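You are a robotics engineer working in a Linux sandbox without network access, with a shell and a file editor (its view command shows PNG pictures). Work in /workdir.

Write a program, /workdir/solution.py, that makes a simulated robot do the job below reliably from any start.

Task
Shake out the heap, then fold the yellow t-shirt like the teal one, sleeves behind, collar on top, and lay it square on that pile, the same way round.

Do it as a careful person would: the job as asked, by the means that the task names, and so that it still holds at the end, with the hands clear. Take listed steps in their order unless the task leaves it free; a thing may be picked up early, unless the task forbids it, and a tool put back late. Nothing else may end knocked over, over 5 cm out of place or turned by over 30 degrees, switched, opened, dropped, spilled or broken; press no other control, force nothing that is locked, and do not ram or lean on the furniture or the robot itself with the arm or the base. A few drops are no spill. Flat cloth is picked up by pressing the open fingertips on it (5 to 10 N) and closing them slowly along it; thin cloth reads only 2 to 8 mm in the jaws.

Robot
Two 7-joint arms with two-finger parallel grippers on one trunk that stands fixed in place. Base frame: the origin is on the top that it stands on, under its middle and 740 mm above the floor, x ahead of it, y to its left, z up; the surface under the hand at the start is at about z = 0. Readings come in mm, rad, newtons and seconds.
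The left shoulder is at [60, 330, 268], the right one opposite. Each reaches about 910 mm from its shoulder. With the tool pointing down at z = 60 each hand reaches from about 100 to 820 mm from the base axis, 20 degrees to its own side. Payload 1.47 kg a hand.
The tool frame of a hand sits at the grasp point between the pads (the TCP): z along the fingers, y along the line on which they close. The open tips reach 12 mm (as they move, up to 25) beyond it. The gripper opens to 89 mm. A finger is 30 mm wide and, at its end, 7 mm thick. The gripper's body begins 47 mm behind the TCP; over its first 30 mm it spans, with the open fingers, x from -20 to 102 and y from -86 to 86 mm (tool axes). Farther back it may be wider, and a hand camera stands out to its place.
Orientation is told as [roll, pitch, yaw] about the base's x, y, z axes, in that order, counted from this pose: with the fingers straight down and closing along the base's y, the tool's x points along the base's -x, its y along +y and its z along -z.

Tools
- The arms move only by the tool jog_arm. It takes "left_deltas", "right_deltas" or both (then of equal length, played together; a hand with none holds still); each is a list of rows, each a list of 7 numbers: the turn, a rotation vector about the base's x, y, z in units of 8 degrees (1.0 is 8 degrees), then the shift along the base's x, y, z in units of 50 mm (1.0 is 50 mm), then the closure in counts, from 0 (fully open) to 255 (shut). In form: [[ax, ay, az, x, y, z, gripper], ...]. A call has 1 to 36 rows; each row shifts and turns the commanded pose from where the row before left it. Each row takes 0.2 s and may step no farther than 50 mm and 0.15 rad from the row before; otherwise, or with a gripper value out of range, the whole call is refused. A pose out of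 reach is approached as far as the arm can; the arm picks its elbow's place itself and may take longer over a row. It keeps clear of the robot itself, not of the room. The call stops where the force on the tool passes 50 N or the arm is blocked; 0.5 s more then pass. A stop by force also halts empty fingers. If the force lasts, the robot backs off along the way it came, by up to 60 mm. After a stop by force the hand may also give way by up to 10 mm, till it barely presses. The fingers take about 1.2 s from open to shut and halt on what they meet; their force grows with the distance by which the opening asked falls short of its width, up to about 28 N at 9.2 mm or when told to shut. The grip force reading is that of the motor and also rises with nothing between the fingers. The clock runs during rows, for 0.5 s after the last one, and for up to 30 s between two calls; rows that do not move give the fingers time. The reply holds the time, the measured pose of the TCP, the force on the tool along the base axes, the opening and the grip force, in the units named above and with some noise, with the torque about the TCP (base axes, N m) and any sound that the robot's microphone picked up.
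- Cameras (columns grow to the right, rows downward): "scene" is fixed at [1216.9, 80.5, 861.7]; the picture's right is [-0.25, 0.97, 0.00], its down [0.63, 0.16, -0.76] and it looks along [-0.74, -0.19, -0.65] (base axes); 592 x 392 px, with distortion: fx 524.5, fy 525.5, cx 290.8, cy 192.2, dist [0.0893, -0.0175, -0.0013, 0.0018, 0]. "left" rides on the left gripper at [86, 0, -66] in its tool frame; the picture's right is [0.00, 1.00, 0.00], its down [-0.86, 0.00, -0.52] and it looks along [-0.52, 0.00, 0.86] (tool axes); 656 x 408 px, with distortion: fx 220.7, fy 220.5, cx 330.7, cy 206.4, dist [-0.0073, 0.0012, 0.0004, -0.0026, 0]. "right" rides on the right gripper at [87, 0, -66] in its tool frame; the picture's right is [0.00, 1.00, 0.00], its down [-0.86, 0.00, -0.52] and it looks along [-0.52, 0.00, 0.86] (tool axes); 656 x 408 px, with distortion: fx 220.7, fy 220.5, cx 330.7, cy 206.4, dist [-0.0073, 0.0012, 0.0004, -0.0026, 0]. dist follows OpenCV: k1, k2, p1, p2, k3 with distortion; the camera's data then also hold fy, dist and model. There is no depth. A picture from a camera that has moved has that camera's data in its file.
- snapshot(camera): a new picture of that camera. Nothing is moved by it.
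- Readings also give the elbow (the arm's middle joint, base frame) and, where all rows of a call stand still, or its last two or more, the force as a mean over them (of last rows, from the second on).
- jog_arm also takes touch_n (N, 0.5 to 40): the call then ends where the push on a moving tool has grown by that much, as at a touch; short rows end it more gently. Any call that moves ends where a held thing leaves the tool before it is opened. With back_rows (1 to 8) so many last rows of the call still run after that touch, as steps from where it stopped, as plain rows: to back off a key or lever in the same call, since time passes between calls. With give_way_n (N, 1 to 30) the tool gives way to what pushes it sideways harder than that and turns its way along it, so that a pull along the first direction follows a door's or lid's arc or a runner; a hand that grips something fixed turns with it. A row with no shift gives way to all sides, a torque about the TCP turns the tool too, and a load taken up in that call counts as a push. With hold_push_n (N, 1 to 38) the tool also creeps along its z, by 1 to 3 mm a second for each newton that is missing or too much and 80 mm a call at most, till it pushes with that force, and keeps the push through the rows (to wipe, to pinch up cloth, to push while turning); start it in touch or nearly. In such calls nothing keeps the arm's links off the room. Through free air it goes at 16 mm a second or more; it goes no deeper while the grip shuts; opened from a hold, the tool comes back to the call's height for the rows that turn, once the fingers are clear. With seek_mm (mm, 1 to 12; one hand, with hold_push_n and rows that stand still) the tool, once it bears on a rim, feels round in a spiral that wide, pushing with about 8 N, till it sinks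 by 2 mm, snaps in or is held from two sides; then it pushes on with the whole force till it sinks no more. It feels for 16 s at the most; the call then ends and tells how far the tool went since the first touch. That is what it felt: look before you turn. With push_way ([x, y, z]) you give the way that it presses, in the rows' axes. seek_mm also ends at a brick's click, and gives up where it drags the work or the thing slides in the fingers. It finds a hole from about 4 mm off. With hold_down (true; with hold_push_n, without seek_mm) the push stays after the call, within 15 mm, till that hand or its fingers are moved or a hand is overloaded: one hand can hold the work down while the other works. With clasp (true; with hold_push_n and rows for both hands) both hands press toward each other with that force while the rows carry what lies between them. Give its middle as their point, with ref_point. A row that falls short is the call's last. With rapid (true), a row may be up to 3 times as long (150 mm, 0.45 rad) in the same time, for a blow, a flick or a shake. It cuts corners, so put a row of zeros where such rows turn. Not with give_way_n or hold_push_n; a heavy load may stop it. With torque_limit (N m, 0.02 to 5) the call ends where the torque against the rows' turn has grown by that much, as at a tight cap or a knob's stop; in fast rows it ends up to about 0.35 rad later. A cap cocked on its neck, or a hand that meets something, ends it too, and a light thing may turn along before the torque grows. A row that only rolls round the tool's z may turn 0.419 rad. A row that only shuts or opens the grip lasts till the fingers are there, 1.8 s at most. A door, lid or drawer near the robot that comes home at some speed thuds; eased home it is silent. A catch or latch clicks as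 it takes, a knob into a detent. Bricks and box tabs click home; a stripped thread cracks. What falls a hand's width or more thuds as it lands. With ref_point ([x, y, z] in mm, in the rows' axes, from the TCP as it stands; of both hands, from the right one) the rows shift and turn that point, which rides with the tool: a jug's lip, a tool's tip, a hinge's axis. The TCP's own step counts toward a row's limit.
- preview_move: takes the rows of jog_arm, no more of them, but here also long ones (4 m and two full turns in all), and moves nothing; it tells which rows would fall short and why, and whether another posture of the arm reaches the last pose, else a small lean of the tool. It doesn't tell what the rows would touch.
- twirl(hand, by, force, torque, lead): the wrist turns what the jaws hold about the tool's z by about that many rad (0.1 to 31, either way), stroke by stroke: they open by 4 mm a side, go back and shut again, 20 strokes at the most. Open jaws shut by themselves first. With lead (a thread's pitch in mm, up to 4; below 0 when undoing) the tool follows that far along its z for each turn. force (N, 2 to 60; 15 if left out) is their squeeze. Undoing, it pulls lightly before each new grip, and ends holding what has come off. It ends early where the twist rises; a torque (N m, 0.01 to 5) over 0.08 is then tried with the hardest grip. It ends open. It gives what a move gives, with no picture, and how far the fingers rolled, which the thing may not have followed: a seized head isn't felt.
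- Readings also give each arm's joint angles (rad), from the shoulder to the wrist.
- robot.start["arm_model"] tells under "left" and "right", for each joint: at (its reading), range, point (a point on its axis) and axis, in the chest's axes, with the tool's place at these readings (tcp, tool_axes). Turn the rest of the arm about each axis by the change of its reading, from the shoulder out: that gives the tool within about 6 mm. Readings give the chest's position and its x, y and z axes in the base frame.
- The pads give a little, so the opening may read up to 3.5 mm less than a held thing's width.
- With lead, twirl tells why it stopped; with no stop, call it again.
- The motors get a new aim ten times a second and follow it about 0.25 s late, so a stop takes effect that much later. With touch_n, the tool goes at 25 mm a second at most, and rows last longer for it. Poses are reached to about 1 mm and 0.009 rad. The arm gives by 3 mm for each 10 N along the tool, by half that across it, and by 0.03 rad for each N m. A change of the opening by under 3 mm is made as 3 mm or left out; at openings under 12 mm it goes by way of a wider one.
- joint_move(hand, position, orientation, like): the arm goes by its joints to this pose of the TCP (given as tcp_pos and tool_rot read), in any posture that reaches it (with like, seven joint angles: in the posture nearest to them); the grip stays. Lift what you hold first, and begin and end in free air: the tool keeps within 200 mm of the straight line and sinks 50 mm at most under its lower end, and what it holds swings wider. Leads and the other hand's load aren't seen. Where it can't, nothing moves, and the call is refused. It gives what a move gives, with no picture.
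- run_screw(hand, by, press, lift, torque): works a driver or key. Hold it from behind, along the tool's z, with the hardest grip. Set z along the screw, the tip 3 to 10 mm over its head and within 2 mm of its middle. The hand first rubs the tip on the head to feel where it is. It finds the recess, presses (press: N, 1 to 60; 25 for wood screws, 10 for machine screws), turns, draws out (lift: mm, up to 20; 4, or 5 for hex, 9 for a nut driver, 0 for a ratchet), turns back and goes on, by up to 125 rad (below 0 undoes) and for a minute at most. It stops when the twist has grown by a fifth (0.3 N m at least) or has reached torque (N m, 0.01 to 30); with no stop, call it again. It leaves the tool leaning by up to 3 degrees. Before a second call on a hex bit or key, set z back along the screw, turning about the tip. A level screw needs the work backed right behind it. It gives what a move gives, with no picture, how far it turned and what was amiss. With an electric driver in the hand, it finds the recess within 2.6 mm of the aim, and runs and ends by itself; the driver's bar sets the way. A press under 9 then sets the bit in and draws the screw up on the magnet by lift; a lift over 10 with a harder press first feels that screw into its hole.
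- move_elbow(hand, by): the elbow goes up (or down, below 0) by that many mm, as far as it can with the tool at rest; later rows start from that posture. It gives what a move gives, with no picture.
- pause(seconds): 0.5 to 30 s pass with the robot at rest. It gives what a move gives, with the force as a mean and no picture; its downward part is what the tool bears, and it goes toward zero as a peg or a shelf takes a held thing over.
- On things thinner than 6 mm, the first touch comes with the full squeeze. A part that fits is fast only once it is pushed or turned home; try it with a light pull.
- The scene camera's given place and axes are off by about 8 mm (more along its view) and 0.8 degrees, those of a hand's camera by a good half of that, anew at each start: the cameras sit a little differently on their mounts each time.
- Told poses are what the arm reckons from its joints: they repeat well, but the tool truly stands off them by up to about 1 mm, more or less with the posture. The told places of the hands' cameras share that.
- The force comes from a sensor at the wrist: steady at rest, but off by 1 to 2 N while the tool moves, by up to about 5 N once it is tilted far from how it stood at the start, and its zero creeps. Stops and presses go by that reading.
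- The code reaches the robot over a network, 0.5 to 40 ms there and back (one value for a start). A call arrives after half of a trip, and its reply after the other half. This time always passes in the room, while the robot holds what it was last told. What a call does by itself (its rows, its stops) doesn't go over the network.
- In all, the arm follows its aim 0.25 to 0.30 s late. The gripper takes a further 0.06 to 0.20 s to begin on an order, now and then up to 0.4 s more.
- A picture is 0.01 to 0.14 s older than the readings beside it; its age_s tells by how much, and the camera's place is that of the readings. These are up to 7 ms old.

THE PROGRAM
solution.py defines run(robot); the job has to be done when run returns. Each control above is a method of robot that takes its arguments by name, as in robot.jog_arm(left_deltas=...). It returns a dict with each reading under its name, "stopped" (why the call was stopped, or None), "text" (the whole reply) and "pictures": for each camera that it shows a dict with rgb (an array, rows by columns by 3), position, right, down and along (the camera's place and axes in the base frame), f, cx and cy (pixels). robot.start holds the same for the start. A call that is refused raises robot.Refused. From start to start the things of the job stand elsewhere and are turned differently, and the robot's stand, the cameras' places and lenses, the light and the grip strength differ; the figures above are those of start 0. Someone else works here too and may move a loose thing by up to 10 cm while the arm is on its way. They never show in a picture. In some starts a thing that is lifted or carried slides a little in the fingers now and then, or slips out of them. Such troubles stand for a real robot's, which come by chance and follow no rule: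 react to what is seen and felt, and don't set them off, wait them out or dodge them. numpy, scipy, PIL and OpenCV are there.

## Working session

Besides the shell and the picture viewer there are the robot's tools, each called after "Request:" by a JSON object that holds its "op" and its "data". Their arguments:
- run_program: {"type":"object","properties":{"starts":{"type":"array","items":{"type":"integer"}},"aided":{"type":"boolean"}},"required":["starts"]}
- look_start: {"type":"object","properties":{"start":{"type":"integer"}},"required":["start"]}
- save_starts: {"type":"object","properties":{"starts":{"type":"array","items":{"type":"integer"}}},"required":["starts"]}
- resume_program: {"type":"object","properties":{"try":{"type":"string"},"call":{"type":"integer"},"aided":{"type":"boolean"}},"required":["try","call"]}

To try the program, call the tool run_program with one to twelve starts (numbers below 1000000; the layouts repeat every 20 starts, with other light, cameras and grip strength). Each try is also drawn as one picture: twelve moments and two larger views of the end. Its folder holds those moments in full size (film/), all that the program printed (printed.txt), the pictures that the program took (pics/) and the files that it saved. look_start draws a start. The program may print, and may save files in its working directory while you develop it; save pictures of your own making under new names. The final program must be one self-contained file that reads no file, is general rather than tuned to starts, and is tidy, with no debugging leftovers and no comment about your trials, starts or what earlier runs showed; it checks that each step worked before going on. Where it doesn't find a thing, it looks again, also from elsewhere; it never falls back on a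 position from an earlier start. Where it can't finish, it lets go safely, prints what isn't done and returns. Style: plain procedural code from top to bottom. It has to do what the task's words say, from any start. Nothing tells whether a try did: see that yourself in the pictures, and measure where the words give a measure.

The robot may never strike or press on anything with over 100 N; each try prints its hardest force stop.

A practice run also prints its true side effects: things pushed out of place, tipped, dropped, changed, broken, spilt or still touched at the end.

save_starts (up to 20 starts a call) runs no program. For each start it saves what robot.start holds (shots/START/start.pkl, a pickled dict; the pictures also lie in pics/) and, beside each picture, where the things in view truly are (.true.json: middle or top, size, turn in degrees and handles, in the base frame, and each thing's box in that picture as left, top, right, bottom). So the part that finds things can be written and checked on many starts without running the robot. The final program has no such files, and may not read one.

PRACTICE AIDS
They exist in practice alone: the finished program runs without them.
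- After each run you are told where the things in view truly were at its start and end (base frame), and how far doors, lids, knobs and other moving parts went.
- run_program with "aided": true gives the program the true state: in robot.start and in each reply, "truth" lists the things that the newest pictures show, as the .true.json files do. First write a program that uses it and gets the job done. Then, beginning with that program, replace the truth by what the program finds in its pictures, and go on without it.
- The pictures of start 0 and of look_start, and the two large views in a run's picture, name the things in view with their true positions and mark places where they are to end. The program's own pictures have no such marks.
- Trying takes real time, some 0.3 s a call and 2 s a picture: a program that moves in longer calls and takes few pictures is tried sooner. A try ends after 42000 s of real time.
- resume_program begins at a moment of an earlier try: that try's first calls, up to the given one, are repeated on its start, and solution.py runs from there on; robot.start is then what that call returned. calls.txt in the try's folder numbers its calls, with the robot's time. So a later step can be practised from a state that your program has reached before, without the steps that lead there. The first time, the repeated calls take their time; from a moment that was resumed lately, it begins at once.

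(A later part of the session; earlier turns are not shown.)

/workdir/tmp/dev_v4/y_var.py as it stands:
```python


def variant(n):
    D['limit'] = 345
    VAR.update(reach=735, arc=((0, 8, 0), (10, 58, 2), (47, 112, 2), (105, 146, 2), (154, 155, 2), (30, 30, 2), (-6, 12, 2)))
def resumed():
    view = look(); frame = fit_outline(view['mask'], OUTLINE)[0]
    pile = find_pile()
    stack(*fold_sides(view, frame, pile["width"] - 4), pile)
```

View /workdir/tmp/m1.png

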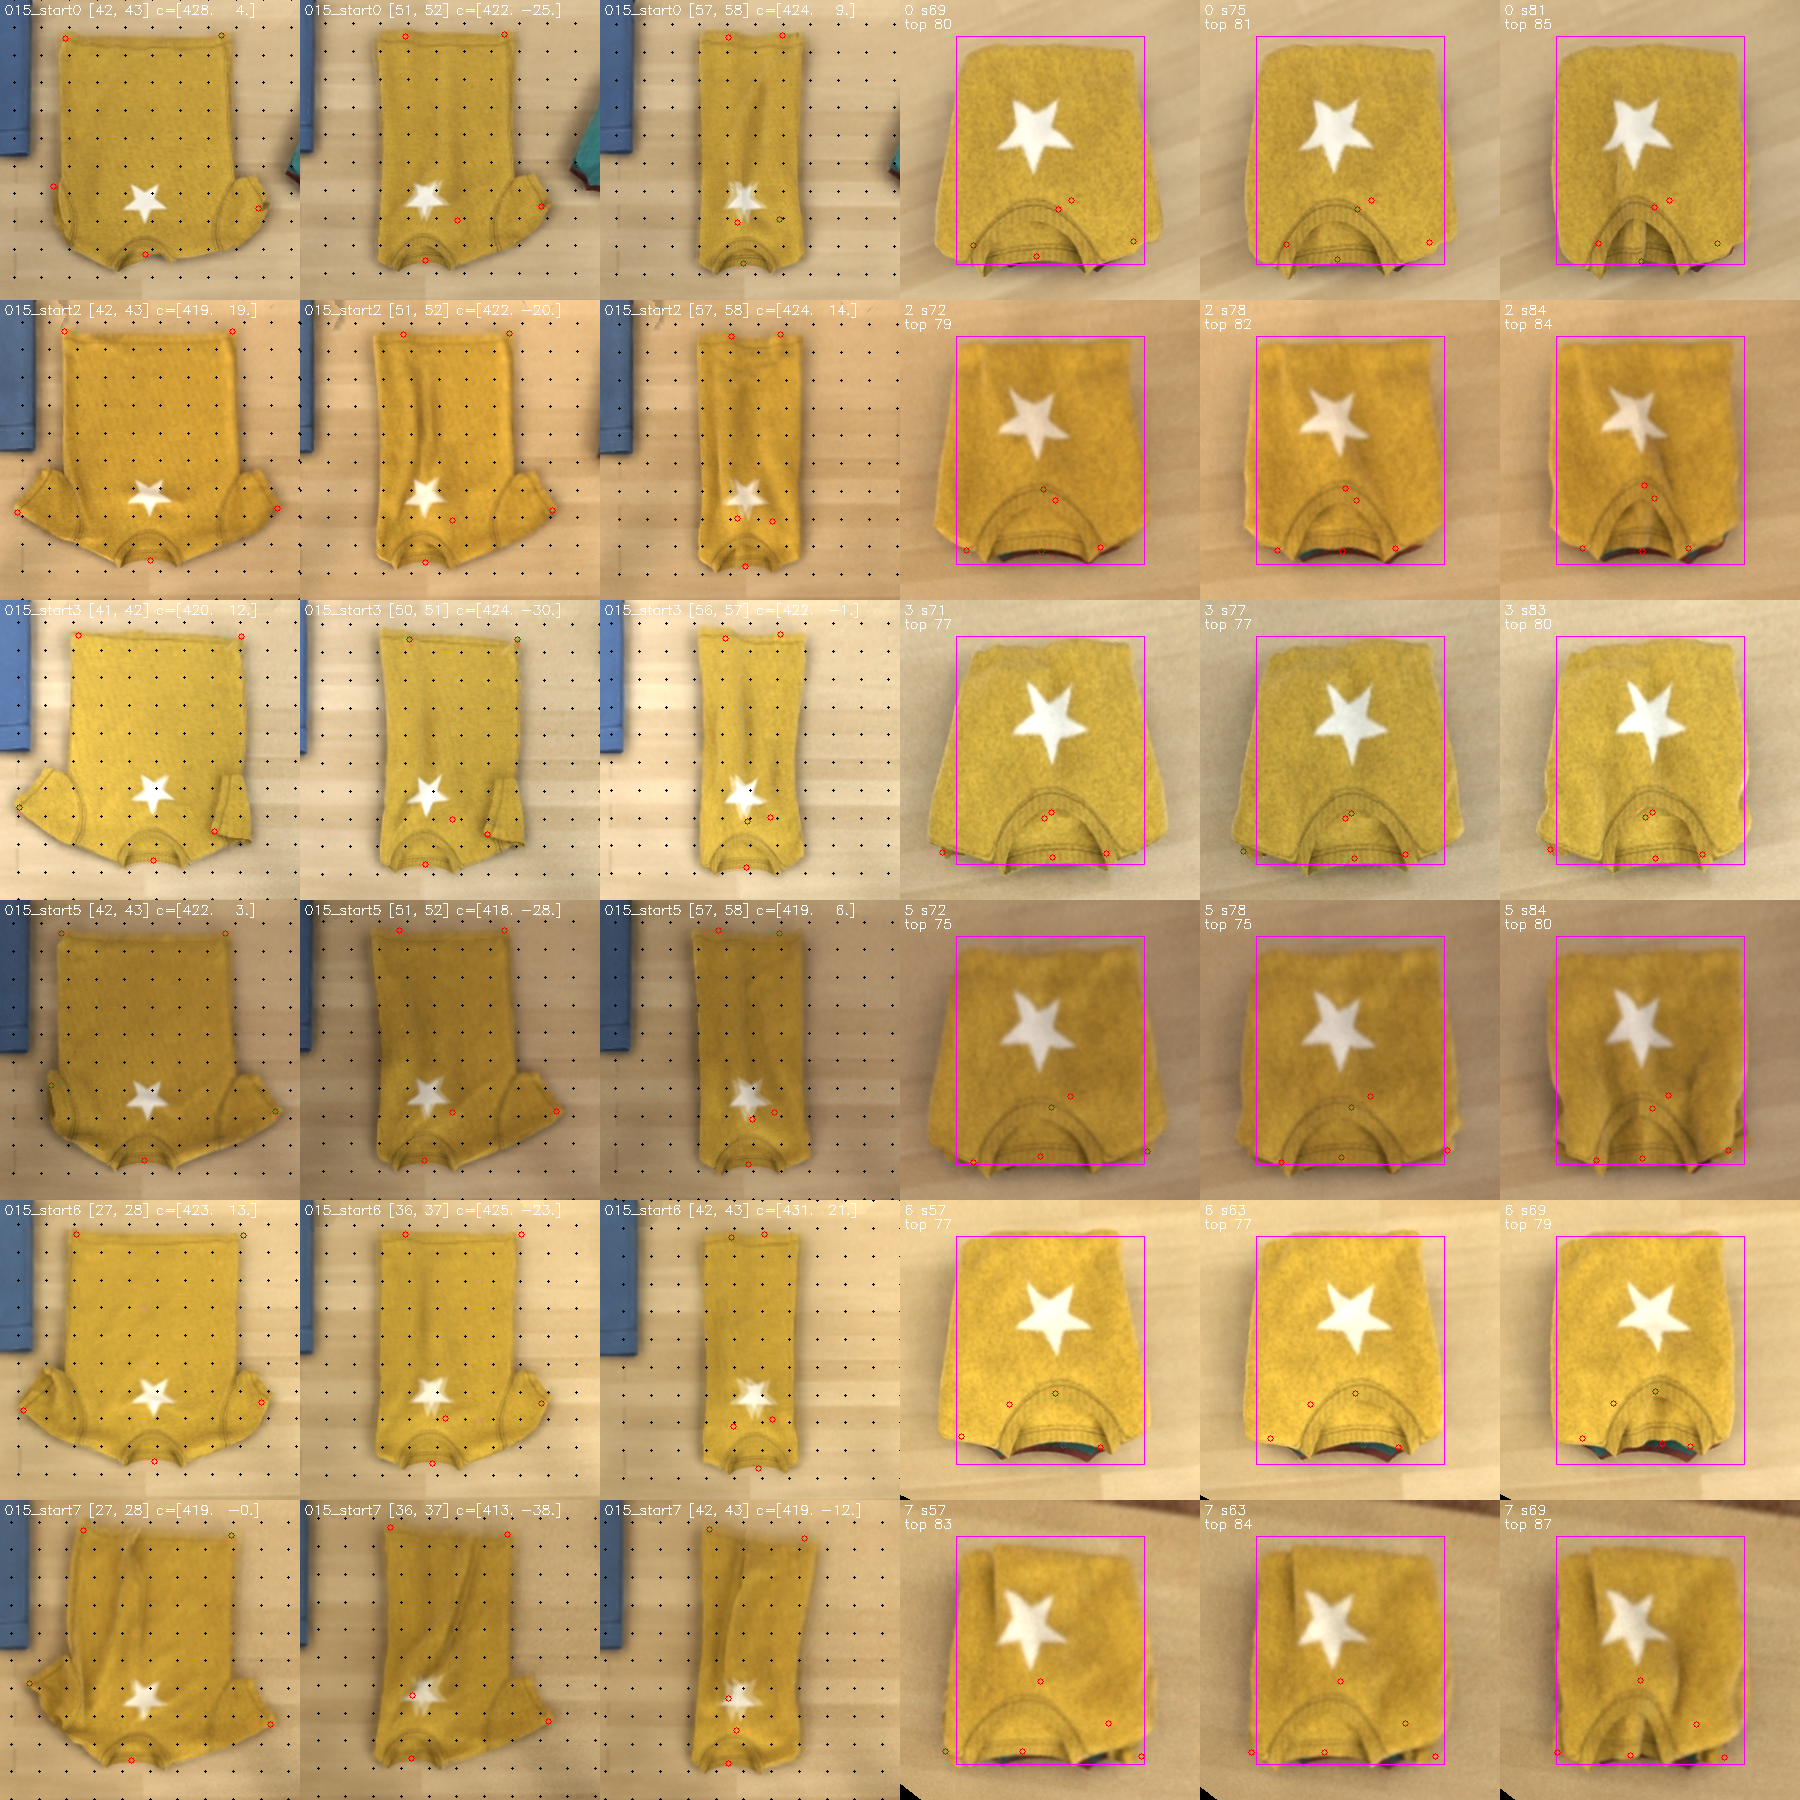

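View /workdir/tmp/m0.png

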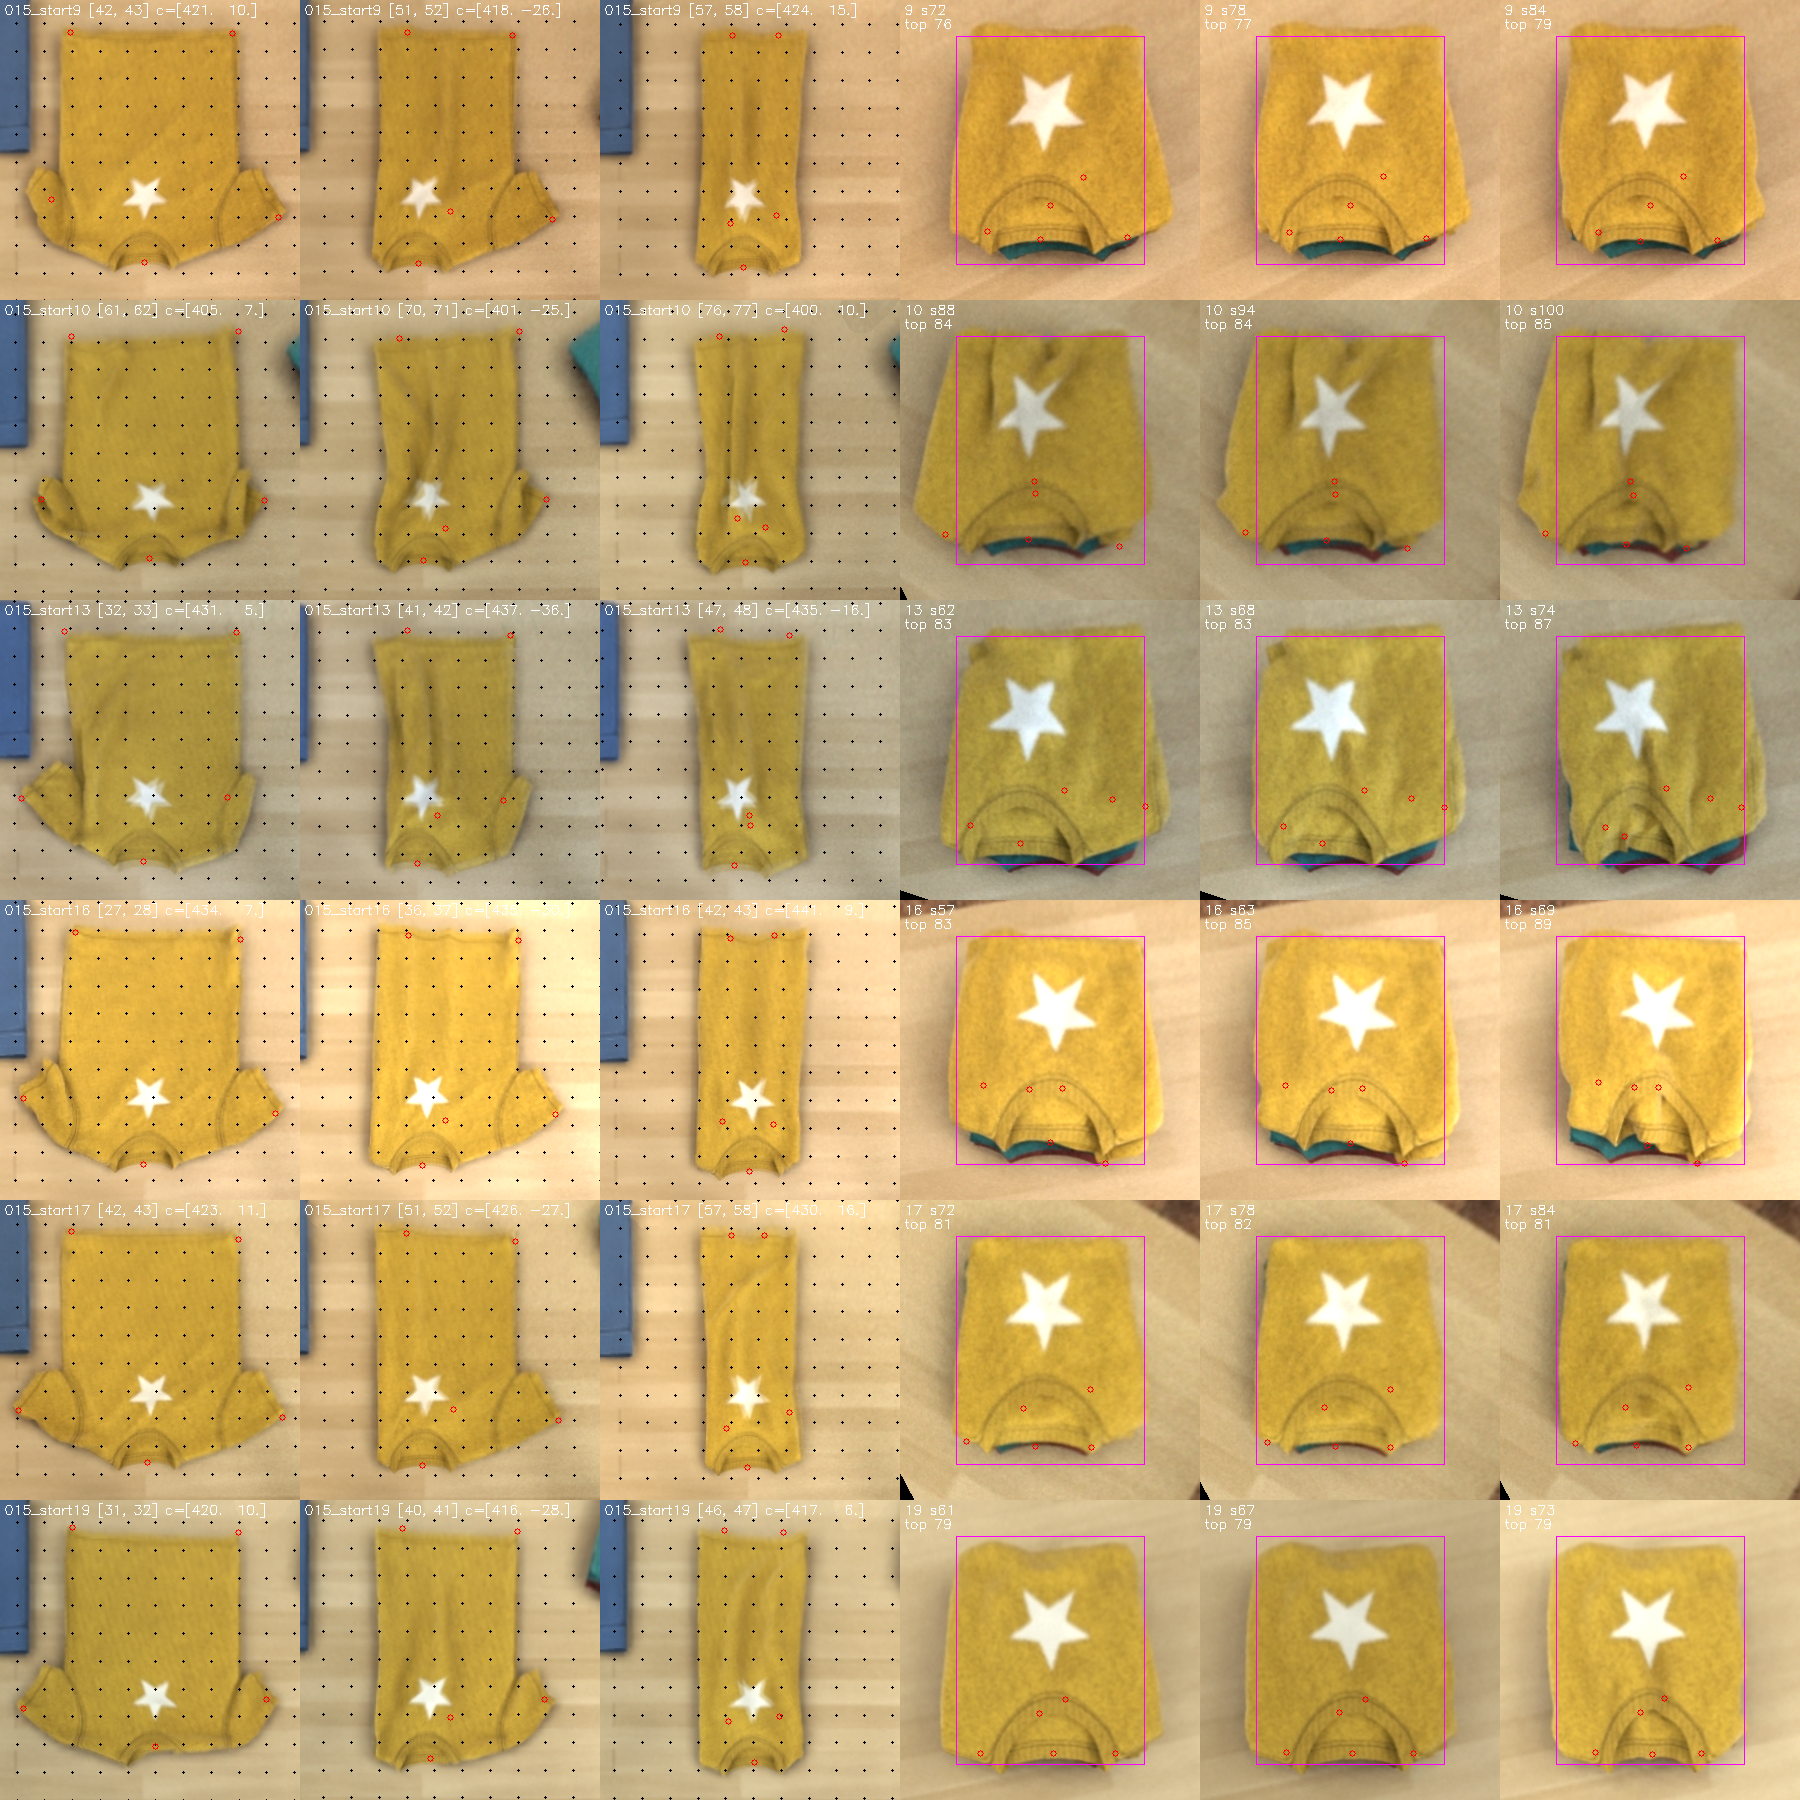

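```bash
cd /workdir; wc -l dev/*.py; cat dev/a_head.py dev/b_vision.py
```

```text
   86 dev/a_head.py
   16 dev/arms.py
  190 dev/b_vision.py
   16 dev/brief.py
  228 dev/c_motion.py
  413 dev/d_task.py
   12 dev/e1.py
   81 dev/e2.py
   26 dev/e3.py
   33 dev/fin.py
   18 dev/fits.py
   20 dev/folds.py
   32 dev/kin.py
   19 dev/ld.py
   53 dev/lib0.py
   96 dev/lib1.py
   13 dev/meas.py
   95 dev/mock.py
   25 dev/mont.py
   10 dev/pics.py
   12 dev/seq.py
   29 dev/tv.py
   23 dev/vis0.py
   16 dev/y_var.py
   93 dev/z_dev.py
 1655 total
"""Shakes out the yellow t-shirt, folds it like the teal one and lays it on that pile.

Lengths are in mm and angles in degrees, in the base frame.
"""
import itertools

import cv2
import numpy as np
from scipy import ndimage, optimize, stats
from scipy.spatial.transform import Rotation

HANDS = ("left", "right")
SIDE = {"left": 1, "right": -1}
OTHER = {"left": "right", "right": "left"}
SHUT = 0.0
PINCH = 45.0  # the opening from which cloth is pinched up
OPEN = 89.0
FINGER = 24.0  # from the TCP to the shut fingertips
WRIST_BACK, WRIST_ASIDE = 271.0, 76.0  # from the shut fingertips to the wrist's centre
UPPER_ARM, FOREARM, FOREARM_ASIDE = 298.0, 351.0, 70.0
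SHORTEST, LONGEST = 155.0, 628.0  # from the shoulder to the wrist's centre
SHOULDER = {hand: np.array([60.0, 330.0 * SIDE[hand], 268.0]) for hand in HANDS}
LOOKOUT_JOINTS = [0.72, -0.45, 0.0, 1.85, 0.0, 1.75, -2.42]
# Balls (x, y, z, radius) that enclose a hand which points down, from its fingertips.
HAND_BALLS = np.array([(0, 0, 24, 30), (0, 50, 79, 38), (0, -50, 79, 38), (0, 0, 124, 58), (-80, 0, 99, 28),
                       (0, 0, 194, 50), (0, 0, 271, 55)], float)

# The flat shirt: u runs from the hem to the collar, v across it.
HALF_OUTLINE = np.array([(0, 157), (258, 157), (243, 196), (335, 240), (388, 140), (427, 55), (417, 0)], float)
OUTLINE = np.vstack([HALF_OUTLINE, HALF_OUTLINE[-2::-1] * (1, -1)])
LENGTH = HALF_OUTLINE[:, 0].max()
HALF_WIDTH = HALF_OUTLINE[0, 1]
CORNERS = np.array([(-1, -1), (1, -1), (1, 1), (-1, 1)])
COLLAR_X = 225.0  # where the collar lies for folding
PILE_TOP = 42.0
LEFT_REACH = 835.0  # from the left shoulder to the farthest place at which that hand lays cloth on the pile
PATIENCE = 1200.0  # seconds after which nothing is begun anew

# The map of the table top into which all pictures are drawn.
CELL = 2.0
MAP_X, MAP_Y = np.meshgrid(np.arange(70, 790, CELL), np.arange(-610, 610, CELL), indexing="ij")
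MAP = np.stack([MAP_X, MAP_Y], -1)
SIMPLEX = np.array([(0, 0, 0), (20, 0, 0), (0, 20, 0), (0, 0, 4)], float)  # first steps in fitting a frame

now = {"robot": None, "reply": None, "yaw": {}, "jaws": {}, "others": None, "slid": None}


class Trouble(Exception):
    """A step did not work; the caller lets go and looks again."""


# ---------------------------------------------------------------- plane geometry

def unit(v):
    return np.asarray(v, float) / max(np.linalg.norm(v), 1e-9)


def angle_of(v):
    return float(np.degrees(np.arctan2(v[1], v[0])))


def toward(angle):
    return np.array([np.cos(np.radians(angle)), np.sin(np.radians(angle))])


def wrap(angle):
    return (angle + 180) % 360 - 180


def distance(a, b):
    return np.linalg.norm(np.subtract(a, b), axis=-1)


def axes(frame):
    """The u and v axes of a frame (x, y, angle), as rows."""
    return np.array([toward(frame[2]), toward(frame[2] + 90)])


def to_table(frame, uv):
    return np.asarray(uv, float) @ axes(frame) + frame[:2]


def to_frame(frame, xy):
    return (np.asarray(xy, float) - frame[:2]) @ axes(frame).T


# ---------------------------------------------------------------- seeing

def project(cam, points):
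    d = np.asarray(points, float) - cam["position"]
    depth = np.maximum(d @ cam["along"], 1e-3)
    x, y = d @ cam["right"] / depth, d @ cam["down"] / depth
    k1, k2, p1, p2, k3 = cam["dist"]
    r2 = np.minimum(x * x + y * y, 9.0)
    k = 1 + r2 * (k1 + r2 * (k2 + r2 * k3))
    u = x * k + 2 * p1 * x * y + p2 * (r2 + 2 * x * x)
    v = y * k + p1 * (r2 + 2 * y * y) + 2 * p2 * x * y
    return np.stack([cam["f"] * u + cam["cx"], cam["fy"] * v + cam["cy"]], -1)


def top_view(cams, z):
    """The pictures drawn on the map for things at height z, and where the map is seen at all."""
    points = np.dstack([MAP, np.full_like(MAP_X, z)])
    total, weights = np.zeros(points.shape, np.float32), np.zeros(MAP_X.shape, np.float32)
    for cam in cams:
        rgb = np.asarray(cam["rgb"]).astype(np.float32)
        soft = cv2.blur(rgb, (5, 5))
        fingers = (soft.max(2) < 85) & (np.ptp(soft, axis=2) < 0.2 * soft.max(2) + 4)
        fingers[:int(cam["cy"])] = False
        clear = ~ndimage.binary_dilation(ndimage.binary_opening(fingers, iterations=2), iterations=5)
        uv = project(cam, points).astype(np.float32)
        weight = cv2.remap(clear.astype(np.float32), uv[..., 0], uv[..., 1], cv2.INTER_NEAREST)
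        weight *= (300 / np.linalg.norm(points - cam["position"], axis=2)) ** 12
        total += weight[..., None] * cv2.remap(rgb, uv[..., 0], uv[..., 1], cv2.INTER_LINEAR,
                                               borderMode=cv2.BORDER_REPLICATE)
        weights += weight
    return total / np.maximum(weights, 1e-20)[..., None], weights > 0


def largest(mask):
    labels, count = ndimage.label(mask)
    return labels == 1 + np.argmax(np.bincount(labels.ravel())[1:]) if count else mask


def area(mask):
    return mask.sum() * CELL ** 2


def see_shirt(cams, z=5.0):
    """The yellow shirt's outline on the map, and its white print."""
    rgb, seen = top_view(cams, z)
    r, g, b = np.moveaxis(cv2.GaussianBlur(rgb, (0, 0), 0.6) + 1, 2, 0)
    warm = seen & (g / r > 0.62) & (g / r < 1.0) & (g > 25)
    wood = warm & (b / g > 0.62)
    wood_blue = np.median((b / g)[wood]) if wood.sum() > 500 else 0.75
    yellow = ndimage.binary_opening(warm & (b / g < 0.74 * wood_blue), iterations=2)
    mask = ndimage.binary_fill_holes(largest(yellow))
    wood_cool = np.median((b / r)[wood]) if wood.sum() > 500 else 0.65
    white = mask & (b / r > 1.2 * wood_cool) & (g > 0.9 * np.median(g[yellow])) if mask.any() else mask
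    others = ndimage.binary_opening(seen & (b > 1.3 * r), iterations=3)
    return {"mask": mask, "pieces": mask | yellow, "print": white, "others": others, "seen": seen, "z": z}


def face_up(view):
    return area(view["print"]) > 300


def near_others(view, margin):
    """Where the map is within a margin of the other things; the first view counts too, as the shirt may hide them."""
    return CELL * ndimage.distance_transform_edt(~(view["others"] | now["others"])) < margin


def crowded(view, spot):
    """Whether fingers that come down at a spot might meet one of the other things."""
    return near_others(view, 42)[distance(MAP, spot) < CELL].any()


def drift(view, close, spot):
    """How far the cloth round a spot lies, in a close view, from where an earlier view shows it."""
    window = close["seen"] & view["seen"] & (np.linalg.norm(MAP - spot, axis=2) < 80)
    rows, columns = np.nonzero(window)
    before = np.pad(view["mask"], 12)

    def mismatch(shift):
        return np.mean(before[rows + 12 - shift[0], columns + 12 - shift[1]] != close["pieces"][window])

    if len(rows) < 500:
        return np.zeros(2)
    best = min(itertools.product(range(-12, 13), repeat=2), key=lambda s: mismatch(s) + 0.003 * np.hypot(*s))
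    if mismatch(best) > 0.15:
        raise Trouble("the cloth is not where it was")
    return CELL * np.array(best)


def drawn(polygon):
    """A polygon on the table as a mask on the map."""
    cells = (polygon - MAP[0, 0])[:, ::-1] / CELL
    return cv2.fillPoly(np.zeros(MAP_X.shape, np.uint8), [np.round(cells * 16).astype(np.int32)], 1, shift=4) > 0


def overlap(a, b):
    return (a & b).sum() / max((a | b).sum(), 1)


def fit_outline(mask, outline, angles=range(0, 360, 10)):
    """The frame in which an outline best covers a mask, and their overlap (0 to 1)."""
    middle = MAP[mask].mean(0)
    own = drawn(outline + (200, 0))
    own_middle, both = MAP[own].mean(0) - (200, 0), own.sum() + mask.sum()

    def misfit(frame):
        shared = (mask & drawn(to_table(frame, outline))).sum()
        return -shared / (both - shared)

    guesses = sorted((np.r_[middle - own_middle @ axes((0, 0, a)), a] for a in angles), key=misfit)
    seeds = [guesses[0]] + [g for g in guesses if abs(wrap(g[2] - guesses[0][2])) > 60][:1]
    fits = [optimize.minimize(misfit, seed, method="Nelder-Mead",
                              options={"initial_simplex": seed + SIMPLEX,
                                       "xatol": 0.5, "fatol": 2e-4}) for seed in seeds]
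    best = min(fits, key=lambda fit: fit.fun)
    return best.x, -best.fun


def top_edge(v):
    """The u of the flat shirt's top edge, along its shoulders and its collar."""
    return np.interp(np.abs(v), HALF_OUTLINE[:2:-1, 1], HALF_OUTLINE[:2:-1, 0])


def fit_shoulders(mask, frame):
    """The frame, near a given one, that suits the shoulders and the collar, and by how many mm they miss it."""
    depth = CELL * (ndimage.distance_transform_edt(mask) - ndimage.distance_transform_edt(~mask))
    v = np.arange(-155, 156, 5)
    edge = np.c_[top_edge(v) - LENGTH, v]

    def miss(neck):
        gaps = ndimage.map_coordinates(depth, ((to_table(neck, edge) - MAP[0, 0]) / CELL).T, order=1, cval=-50)
        return np.sqrt(np.mean(gaps ** 2))

    guess = np.r_[to_table(frame, (LENGTH, 0)), frame[2]]
    neck = optimize.minimize(lambda n: miss(n) + 0.03 * np.linalg.norm((n - guess) * (1, 1, 2)), guess,
                             method="Nelder-Mead", options={"initial_simplex": guess + SIMPLEX, "xatol": 0.2}).x
    return np.r_[to_table(neck, (-LENGTH, 0)), neck[2]], miss(neck)


def extreme(mask, direction, near, radius):
    """The point of a mask, within a radius of a place, that lies farthest in a direction."""
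    points = MAP[mask]
    points = points[np.linalg.norm(points - near, axis=1) < radius]
    if len(points) < 20:
        raise Trouble("the cloth is not where it was")
    reach = points @ unit(direction)
    return points[reach > reach.max() - 3].mean(0)


def inside(mask, tip, depth):
    """The place that lies some way into the cloth from one of its tips."""
    points = MAP[mask]
    return tip + depth * unit(points[np.linalg.norm(points - tip, axis=1) < 55].mean(0) - tip)


def spans(mask, frame, stations):
    """The least and the greatest v of a mask at some values of u."""
    uv = to_frame(frame, MAP[mask])
    cuts = [uv[abs(uv[:, 0] - u) < 5, 1] for u in stations]
    return np.array([(cut.min(), cut.max()) if len(cut) else (0, 0) for cut in cuts])


def along_edge(mask, frame, side, v, stations):
    """The frame, near a given one, in which a mask's edge (side -1 or 1) or its middle (0) runs along at v."""
    edge = spans(mask, frame, stations) @ ((1 - side) / 2, (1 + side) / 2)
    slope, offset = stats.theilslopes(edge, stations, method="joint")[:2]
    return np.r_[to_table(frame, (0, offset - v)), frame[2] + np.degrees(slope)]


def see_pile(cams, z=40.0):
    """The teal shirt's frame and size, or None. Its u axis points away from the print, to the collar."""
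    rgb, seen = top_view(cams, z)
    r, g, b = np.moveaxis(cv2.GaussianBlur(rgb, (0, 0), 0.6) + 1, 2, 0)
    teal = largest(ndimage.binary_opening(seen & (r < 0.68 * g) & (b < 1.22 * g) & (b > 0.7 * g), iterations=2))
    mask = ndimage.binary_fill_holes(teal)
    if area(mask) < 25000:
        return None
    points, star = MAP[mask], mask & ~teal
    _, size, turn = cv2.minAreaRect(points.astype(np.float32))
    turn += 0 if size[0] > size[1] else 90
    if star.any() and (MAP[largest(star)].mean(0) - points.mean(0)) @ toward(turn) > 0:
        turn += 180
    frame = np.r_[points.mean(0), wrap(turn)]
    stations = np.arange(-70, 71, 10)
    frame[2] += np.degrees(np.polyfit(stations, spans(mask, frame, stations).mean(1), 1)[0])
    uv = to_frame(frame, points)
    low, high = np.percentile(uv, [0.3, 99.7], axis=0)
    frame[:2] = to_table(frame, (low + high) / 2)
    return {"frame": frame, "size": high - low + (2 * CELL, CELL), "mask": mask}
```

```bash
cd /workdir; cat dev/c_motion.py; cat dev/y_var.py; cat dev/build.sh
```

```text
# ---------------------------------------------------------------- the arms
# A pose is (x, y, z of the shut fingertips, yaw, lean toward x, lean toward y).
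# A way gives a pose for one hand or for both.

def rotation(pose):
    return Rotation.from_rotvec(np.radians([pose[5], -pose[4], 0])) * Rotation.from_rotvec([0, 0, np.radians(pose[3])])


def pointing(lean):
    tilt = np.radians(np.linalg.norm(lean))
    return np.r_[unit(lean) * np.sin(tilt), -np.cos(tilt)]


def pose_of(hand):
    turn = Rotation.from_euler("xyz", now["reply"][hand + "_tool_rot"])
    fingers = turn.apply([0, 0, -1])
    lean = unit(fingers[:2]) * np.degrees(np.arctan2(np.linalg.norm(fingers[:2]), -fingers[2]))
    yaw = np.degrees((rotation([0, 0, 0, 0, *lean]).inv() * turn).as_rotvec()[2])
    yaw = now["yaw"][hand] + wrap(yaw - now["yaw"][hand])
    return np.r_[now["reply"][hand + "_tcp_pos"] + FINGER * fingers, yaw, lean]


def wrist_at(hand, tip, lean):
    fingers, outward = pointing(lean), np.r_[tip[:2] - SHOULDER[hand][:2], 0]
    return tip - WRIST_BACK * fingers - WRIST_ASIDE * unit(outward - (outward @ fingers) * fingers)


def pose(hand, xy, z, yaw=None, lean=(0, 0)):
    """A pose that leans as asked, or as little otherwise as the arm's reach allows."""
    tip = np.r_[xy, z]
    outward = unit(tip[:2] - SHOULDER[hand][:2])

    def strain(extra):
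        span = np.linalg.norm(wrist_at(hand, tip, lean + extra * outward) - SHOULDER[hand])
        return max(span - LONGEST, SHORTEST - span, 0) + 0.1 * abs(extra)

    return np.r_[tip, now["yaw"][hand] if yaw is None else yaw, lean + min(range(-40, 66), key=strain) * outward]


def shifted(hand, shift):
    here = pose_of(hand)
    return pose(hand, here[:2] + shift[:2], here[2] + shift[2], here[3], here[4:])


def wrist_margin(hand, pose):
    """How far the last joint is from the nearer end of its range."""
    turned = SIDE[hand] * (pose[3] - angle_of(pose[:2] - SHOULDER[hand][:2]))
    return min(turned, 360 - turned)


def arm_balls(hand, pose):
    """Balls (x, y, z, radius) that enclose a hand and its arm, with the elbow up."""
    balls = HAND_BALLS.copy()
    balls[:, :3] = rotation(pose).apply(balls[:, :3]) + pose[:3]
    wrist, shoulder = wrist_at(hand, pose[:3], pose[4:]), SHOULDER[hand]
    line, span = unit(wrist - shoulder), np.linalg.norm(wrist - shoulder)
    along = (span ** 2 + UPPER_ARM ** 2 - FOREARM ** 2) / (2 * span)
    elbow = shoulder + along * line + np.sqrt(max(UPPER_ARM ** 2 - along ** 2, 0)) * unit((0, 0, 1) - line[2] * line)
    forearm = unit(elbow - wrist)
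    knee = elbow + FOREARM_ASIDE * unit(elbow - shoulder - ((elbow - shoulder) @ forearm) * forearm)
    links = np.vstack([np.linspace(wrist, knee, 8), np.linspace(elbow, shoulder, 6)])
    return np.vstack([balls, np.c_[links, np.full(len(links), 50)]])


def clearance(ways):
    """The least gap between the two arms along some ways."""
    current = {hand: ways[0][hand] if hand in ways[0] else pose_of(hand) for hand in HANDS}
    least = np.inf
    for way in ways:
        goal = {**current, **way}
        for part in np.linspace(0, 1, 9):
            a, b = (arm_balls(hand, current[hand] + part * (goal[hand] - current[hand])) for hand in HANDS)
            least = min(least, (np.linalg.norm(a[:, None, :3] - b[:, :3], axis=2) - a[:, None, 3] - b[:, 3]).min())
        current = goal
    return least


def with_yaws(ways):
    """The same ways with each hand turned by the half turns that suit the wrists and keep the arms apart."""
    choices = []
    for halves in itertools.product(range(-3, 4), repeat=len(ways[0])):
        extra = {hand: np.array([0, 0, 0, 180 * n, 0, 0]) for hand, n in zip(ways[0], halves)}
        turned = [{hand: way[hand] + extra[hand] for hand in way} for way in ways]
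        margin = min(wrist_margin(hand, way[hand]) for way in turned for hand in way)
        if margin >= 14:
            gap = clearance(turned)
            if gap > 5:
                choices.append((min(gap, 35) + min(margin, 35) - sum(abs(p[3]) for p in turned[0].values()) / 100,
                                turned))
    if not choices:
        raise Trouble("the hands have no room there")
    return max(choices, key=lambda choice: choice[0])[1]


def holds(hand):
    return now["jaws"][hand] == SHUT and now["reply"][hand + "_width"] > 1.0


def go(ways, jaws=None, step=45, **options):
    """Moves along some ways. jaws is one opening, or a list with one for each way."""
    hands = [hand for hand in HANDS if any(hand in way for way in ways)]
    carrying = [hand for hand in hands if holds(hand) and jaws is None]
    current = {hand: pose_of(hand) for hand in hands}
    rows, yaws = {hand: [] for hand in hands}, {hand: [] for hand in hands}
    for way, opening in zip(ways, jaws if isinstance(jaws, list) else [jaws] * len(ways)):
        goal = {**current, **way}
        count = int(np.ceil(max(max(np.linalg.norm(goal[hand][:3] - current[hand][:3]) / step,
                                    np.linalg.norm(goal[hand][3:] - current[hand][3:]) / (20 if step > 50 else 7.5),
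                                    0.5) for hand in hands)))
        for hand in hands:
            if opening is not None:
                now["jaws"][hand] = opening
            poses = np.linspace(current[hand], goal[hand], count + 1)
            for a, b in zip(poses, poses[1:]):
                turn = np.degrees((rotation(b) * rotation(a).inv()).as_rotvec())
                shift = b[:3] - a[:3] - FINGER * (pointing(b[4:]) - pointing(a[4:]))
                rows[hand].append([*(turn / 8).tolist(), *(shift / 50).tolist(),
                                   round(255 * (1 - now["jaws"][hand] / OPEN))])
                yaws[hand].append(b[3])
        current = goal
    if step > 50:
        options["rapid"] = True
    for first in range(0, len(rows[hands[0]]), 36):
        try:
            now["reply"] = now["robot"].jog_arm(**{hand + "_deltas": rows[hand][first:first + 36] for hand in hands},
                                                **options)
        except now["robot"].Refused as refusal:
            raise Trouble(refusal)
        for hand in hands:
            now["yaw"][hand] = yaws[hand][first:first + 36][-1]
            read_yaw(hand)
        if not all(holds(hand) for hand in carrying):
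            raise Trouble("the cloth slipped out of the fingers")
        if now["reply"]["stopped"]:
            if "touch_n" in options:
                return
            raise Trouble(now["reply"]["stopped"])
    if "hold_push_n" not in options and any(np.linalg.norm(pose_of(hand) - current[hand]) > 20 for hand in hands):
        raise Trouble("a hand fell short of its aim")


def read_yaw(hand):
    """Counts the yaw's whole turns from the last joint, which stands at 0 in the middle of the range."""
    here = pose_of(hand)
    guess = angle_of(here[:2] - SHOULDER[hand][:2]) + SIDE[hand] * (
        180 + np.degrees(now["reply"][hand + "_joint angles"][6]))
    now["yaw"][hand] = guess + wrap(here[3] - guess)


def travel(way, jaws=None):
    """Takes empty hands to a way: together, or one after the other if they would come near."""
    start = {hand: pose_of(hand) for hand in HANDS}
    orders = [[way]] + [[{hand: way[hand]}, way] for hand in way if len(way) == 2]
    gaps = [min(clearance([start] + order), 60) - 8 * len(order) for order in orders]
    go(orders[int(np.argmax(gaps))], jaws, step=100)


def picture(hand):
    return now["robot"].snapshot(camera=hand)["pictures"][hand]


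def lookout(hand):
    return pose(hand, (290, 130 * SIDE[hand]), 426, 0)


def parked(hand):
    return pose(hand, (290, 330 * SIDE[hand]), 330, 60 * SIDE[hand])


def straighten_arms():
    """Puts each arm at its lookout with the elbow up, from where all of the table is in reach."""
    for hand in ("right", "left", "right"):
        if np.abs(np.subtract(now["reply"][hand + "_joint angles"], LOOKOUT_JOINTS)).max() > 0.45:
            try:
                now["reply"] = now["robot"].joint_move(hand=hand, position=[290, 130 * SIDE[hand], 450],
                                                       orientation=[0, 0, 0], like=LOOKOUT_JOINTS)
            except now["robot"].Refused:
                continue
            read_yaw(hand)


def survey():
    try:
        travel({hand: lookout(hand) for hand in HANDS}, OPEN)
    except Trouble:
        pass
    straighten_arms()
    return [picture(hand) for hand in HANDS]


def pinch(way, view, steady=None):
    """Pinches up the cloth at a way on the table, after a close look that it still lies there.

    steady is the direction of the fingers that stay put while the others sweep up to them.
    """
    sweep = np.r_[(0, 0) if steady is None else steady, 0, 0, 0, 0] / 2
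    way = {hand: way[hand] - PINCH * sweep for hand in way}
    gently = {"touch_n": 8} if any(crowded(view, way[hand][:2]) for hand in way) else {}
    widths = [PINCH] * 4 + list(np.arange(PINCH - 9, 9, -9)) + [5, 5, SHUT]
    for push in (6, 8, 10):
        travel({hand: way[hand] + (0, 0, 85 if gently else 55, 0, 0, 0) for hand in way}, PINCH)
        shifts = {hand: drift(view, see_shirt([picture(hand)], view["z"]), way[hand][:2]) / 2 for hand in way}
        go([{hand: way[hand] + (*shifts[hand], 0, 0, 0, 0) for hand in way}], step=35, **gently)
        go([{hand: pose_of(hand) + (PINCH - width) * sweep for hand in way} for width in widths], widths,
           hold_push_n=push)
        for hand in way:
            if holds(hand) and now["reply"][hand + "_grip_force"] < 12:
                go([{hand: pose_of(hand)}] * 2, [now["reply"][hand + "_width"], SHUT])
        way = {hand: way[hand] for hand in way if not holds(hand)}
        if not way:
            return
        release({hand: np.zeros(2) for hand in way})
    raise Trouble("the fingers closed on nothing")


def release(away, stroke=0):
    """Opens the fingers so that only the one on the side away moves, strokes on that way and lifts the hands."""
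    widths = [12, 24, 36]
    go([{hand: shifted(hand, (*(away[hand] * width / 2), 0)) for hand in away} for width in widths], widths)
    go([{hand: shifted(hand, np.r_[away[hand] * stroke, 3] - back * pointing(pose_of(hand)[4:])) for hand in away}
        for back in (0, 70)])


def shake(hands):
    up, down = ({hand: shifted(hand, (0, 0, z)) for hand in hands} for z in (0, -90))
    go([down, down, up, up] * 2, step=140)


VAR = {}
_square = lies_square
def lies_square(pile):
    D['limit'] += 80; _square(pile)
    if not D.get('patted'):
        D['patted'] = True
        for v in (86, 72):
            pat_sides(pile, v); _square(pile)
    return True
def variant(n):
    D['limit'] = 480
    VAR.update(wider=3 if n in (0, 3, 6, 9, 13, 17) else 11)
def resumed():
    pass
#!/bin/sh
cd /workdir
if [ "$1" = final ]; then cat dev/a_head.py dev/b_vision.py dev/c_motion.py dev/d_task.py > solution.py
else cat dev/a_head.py dev/b_vision.py dev/c_motion.py dev/d_task.py dev/z_dev.py dev/y_var.py > solution.py; fi
```

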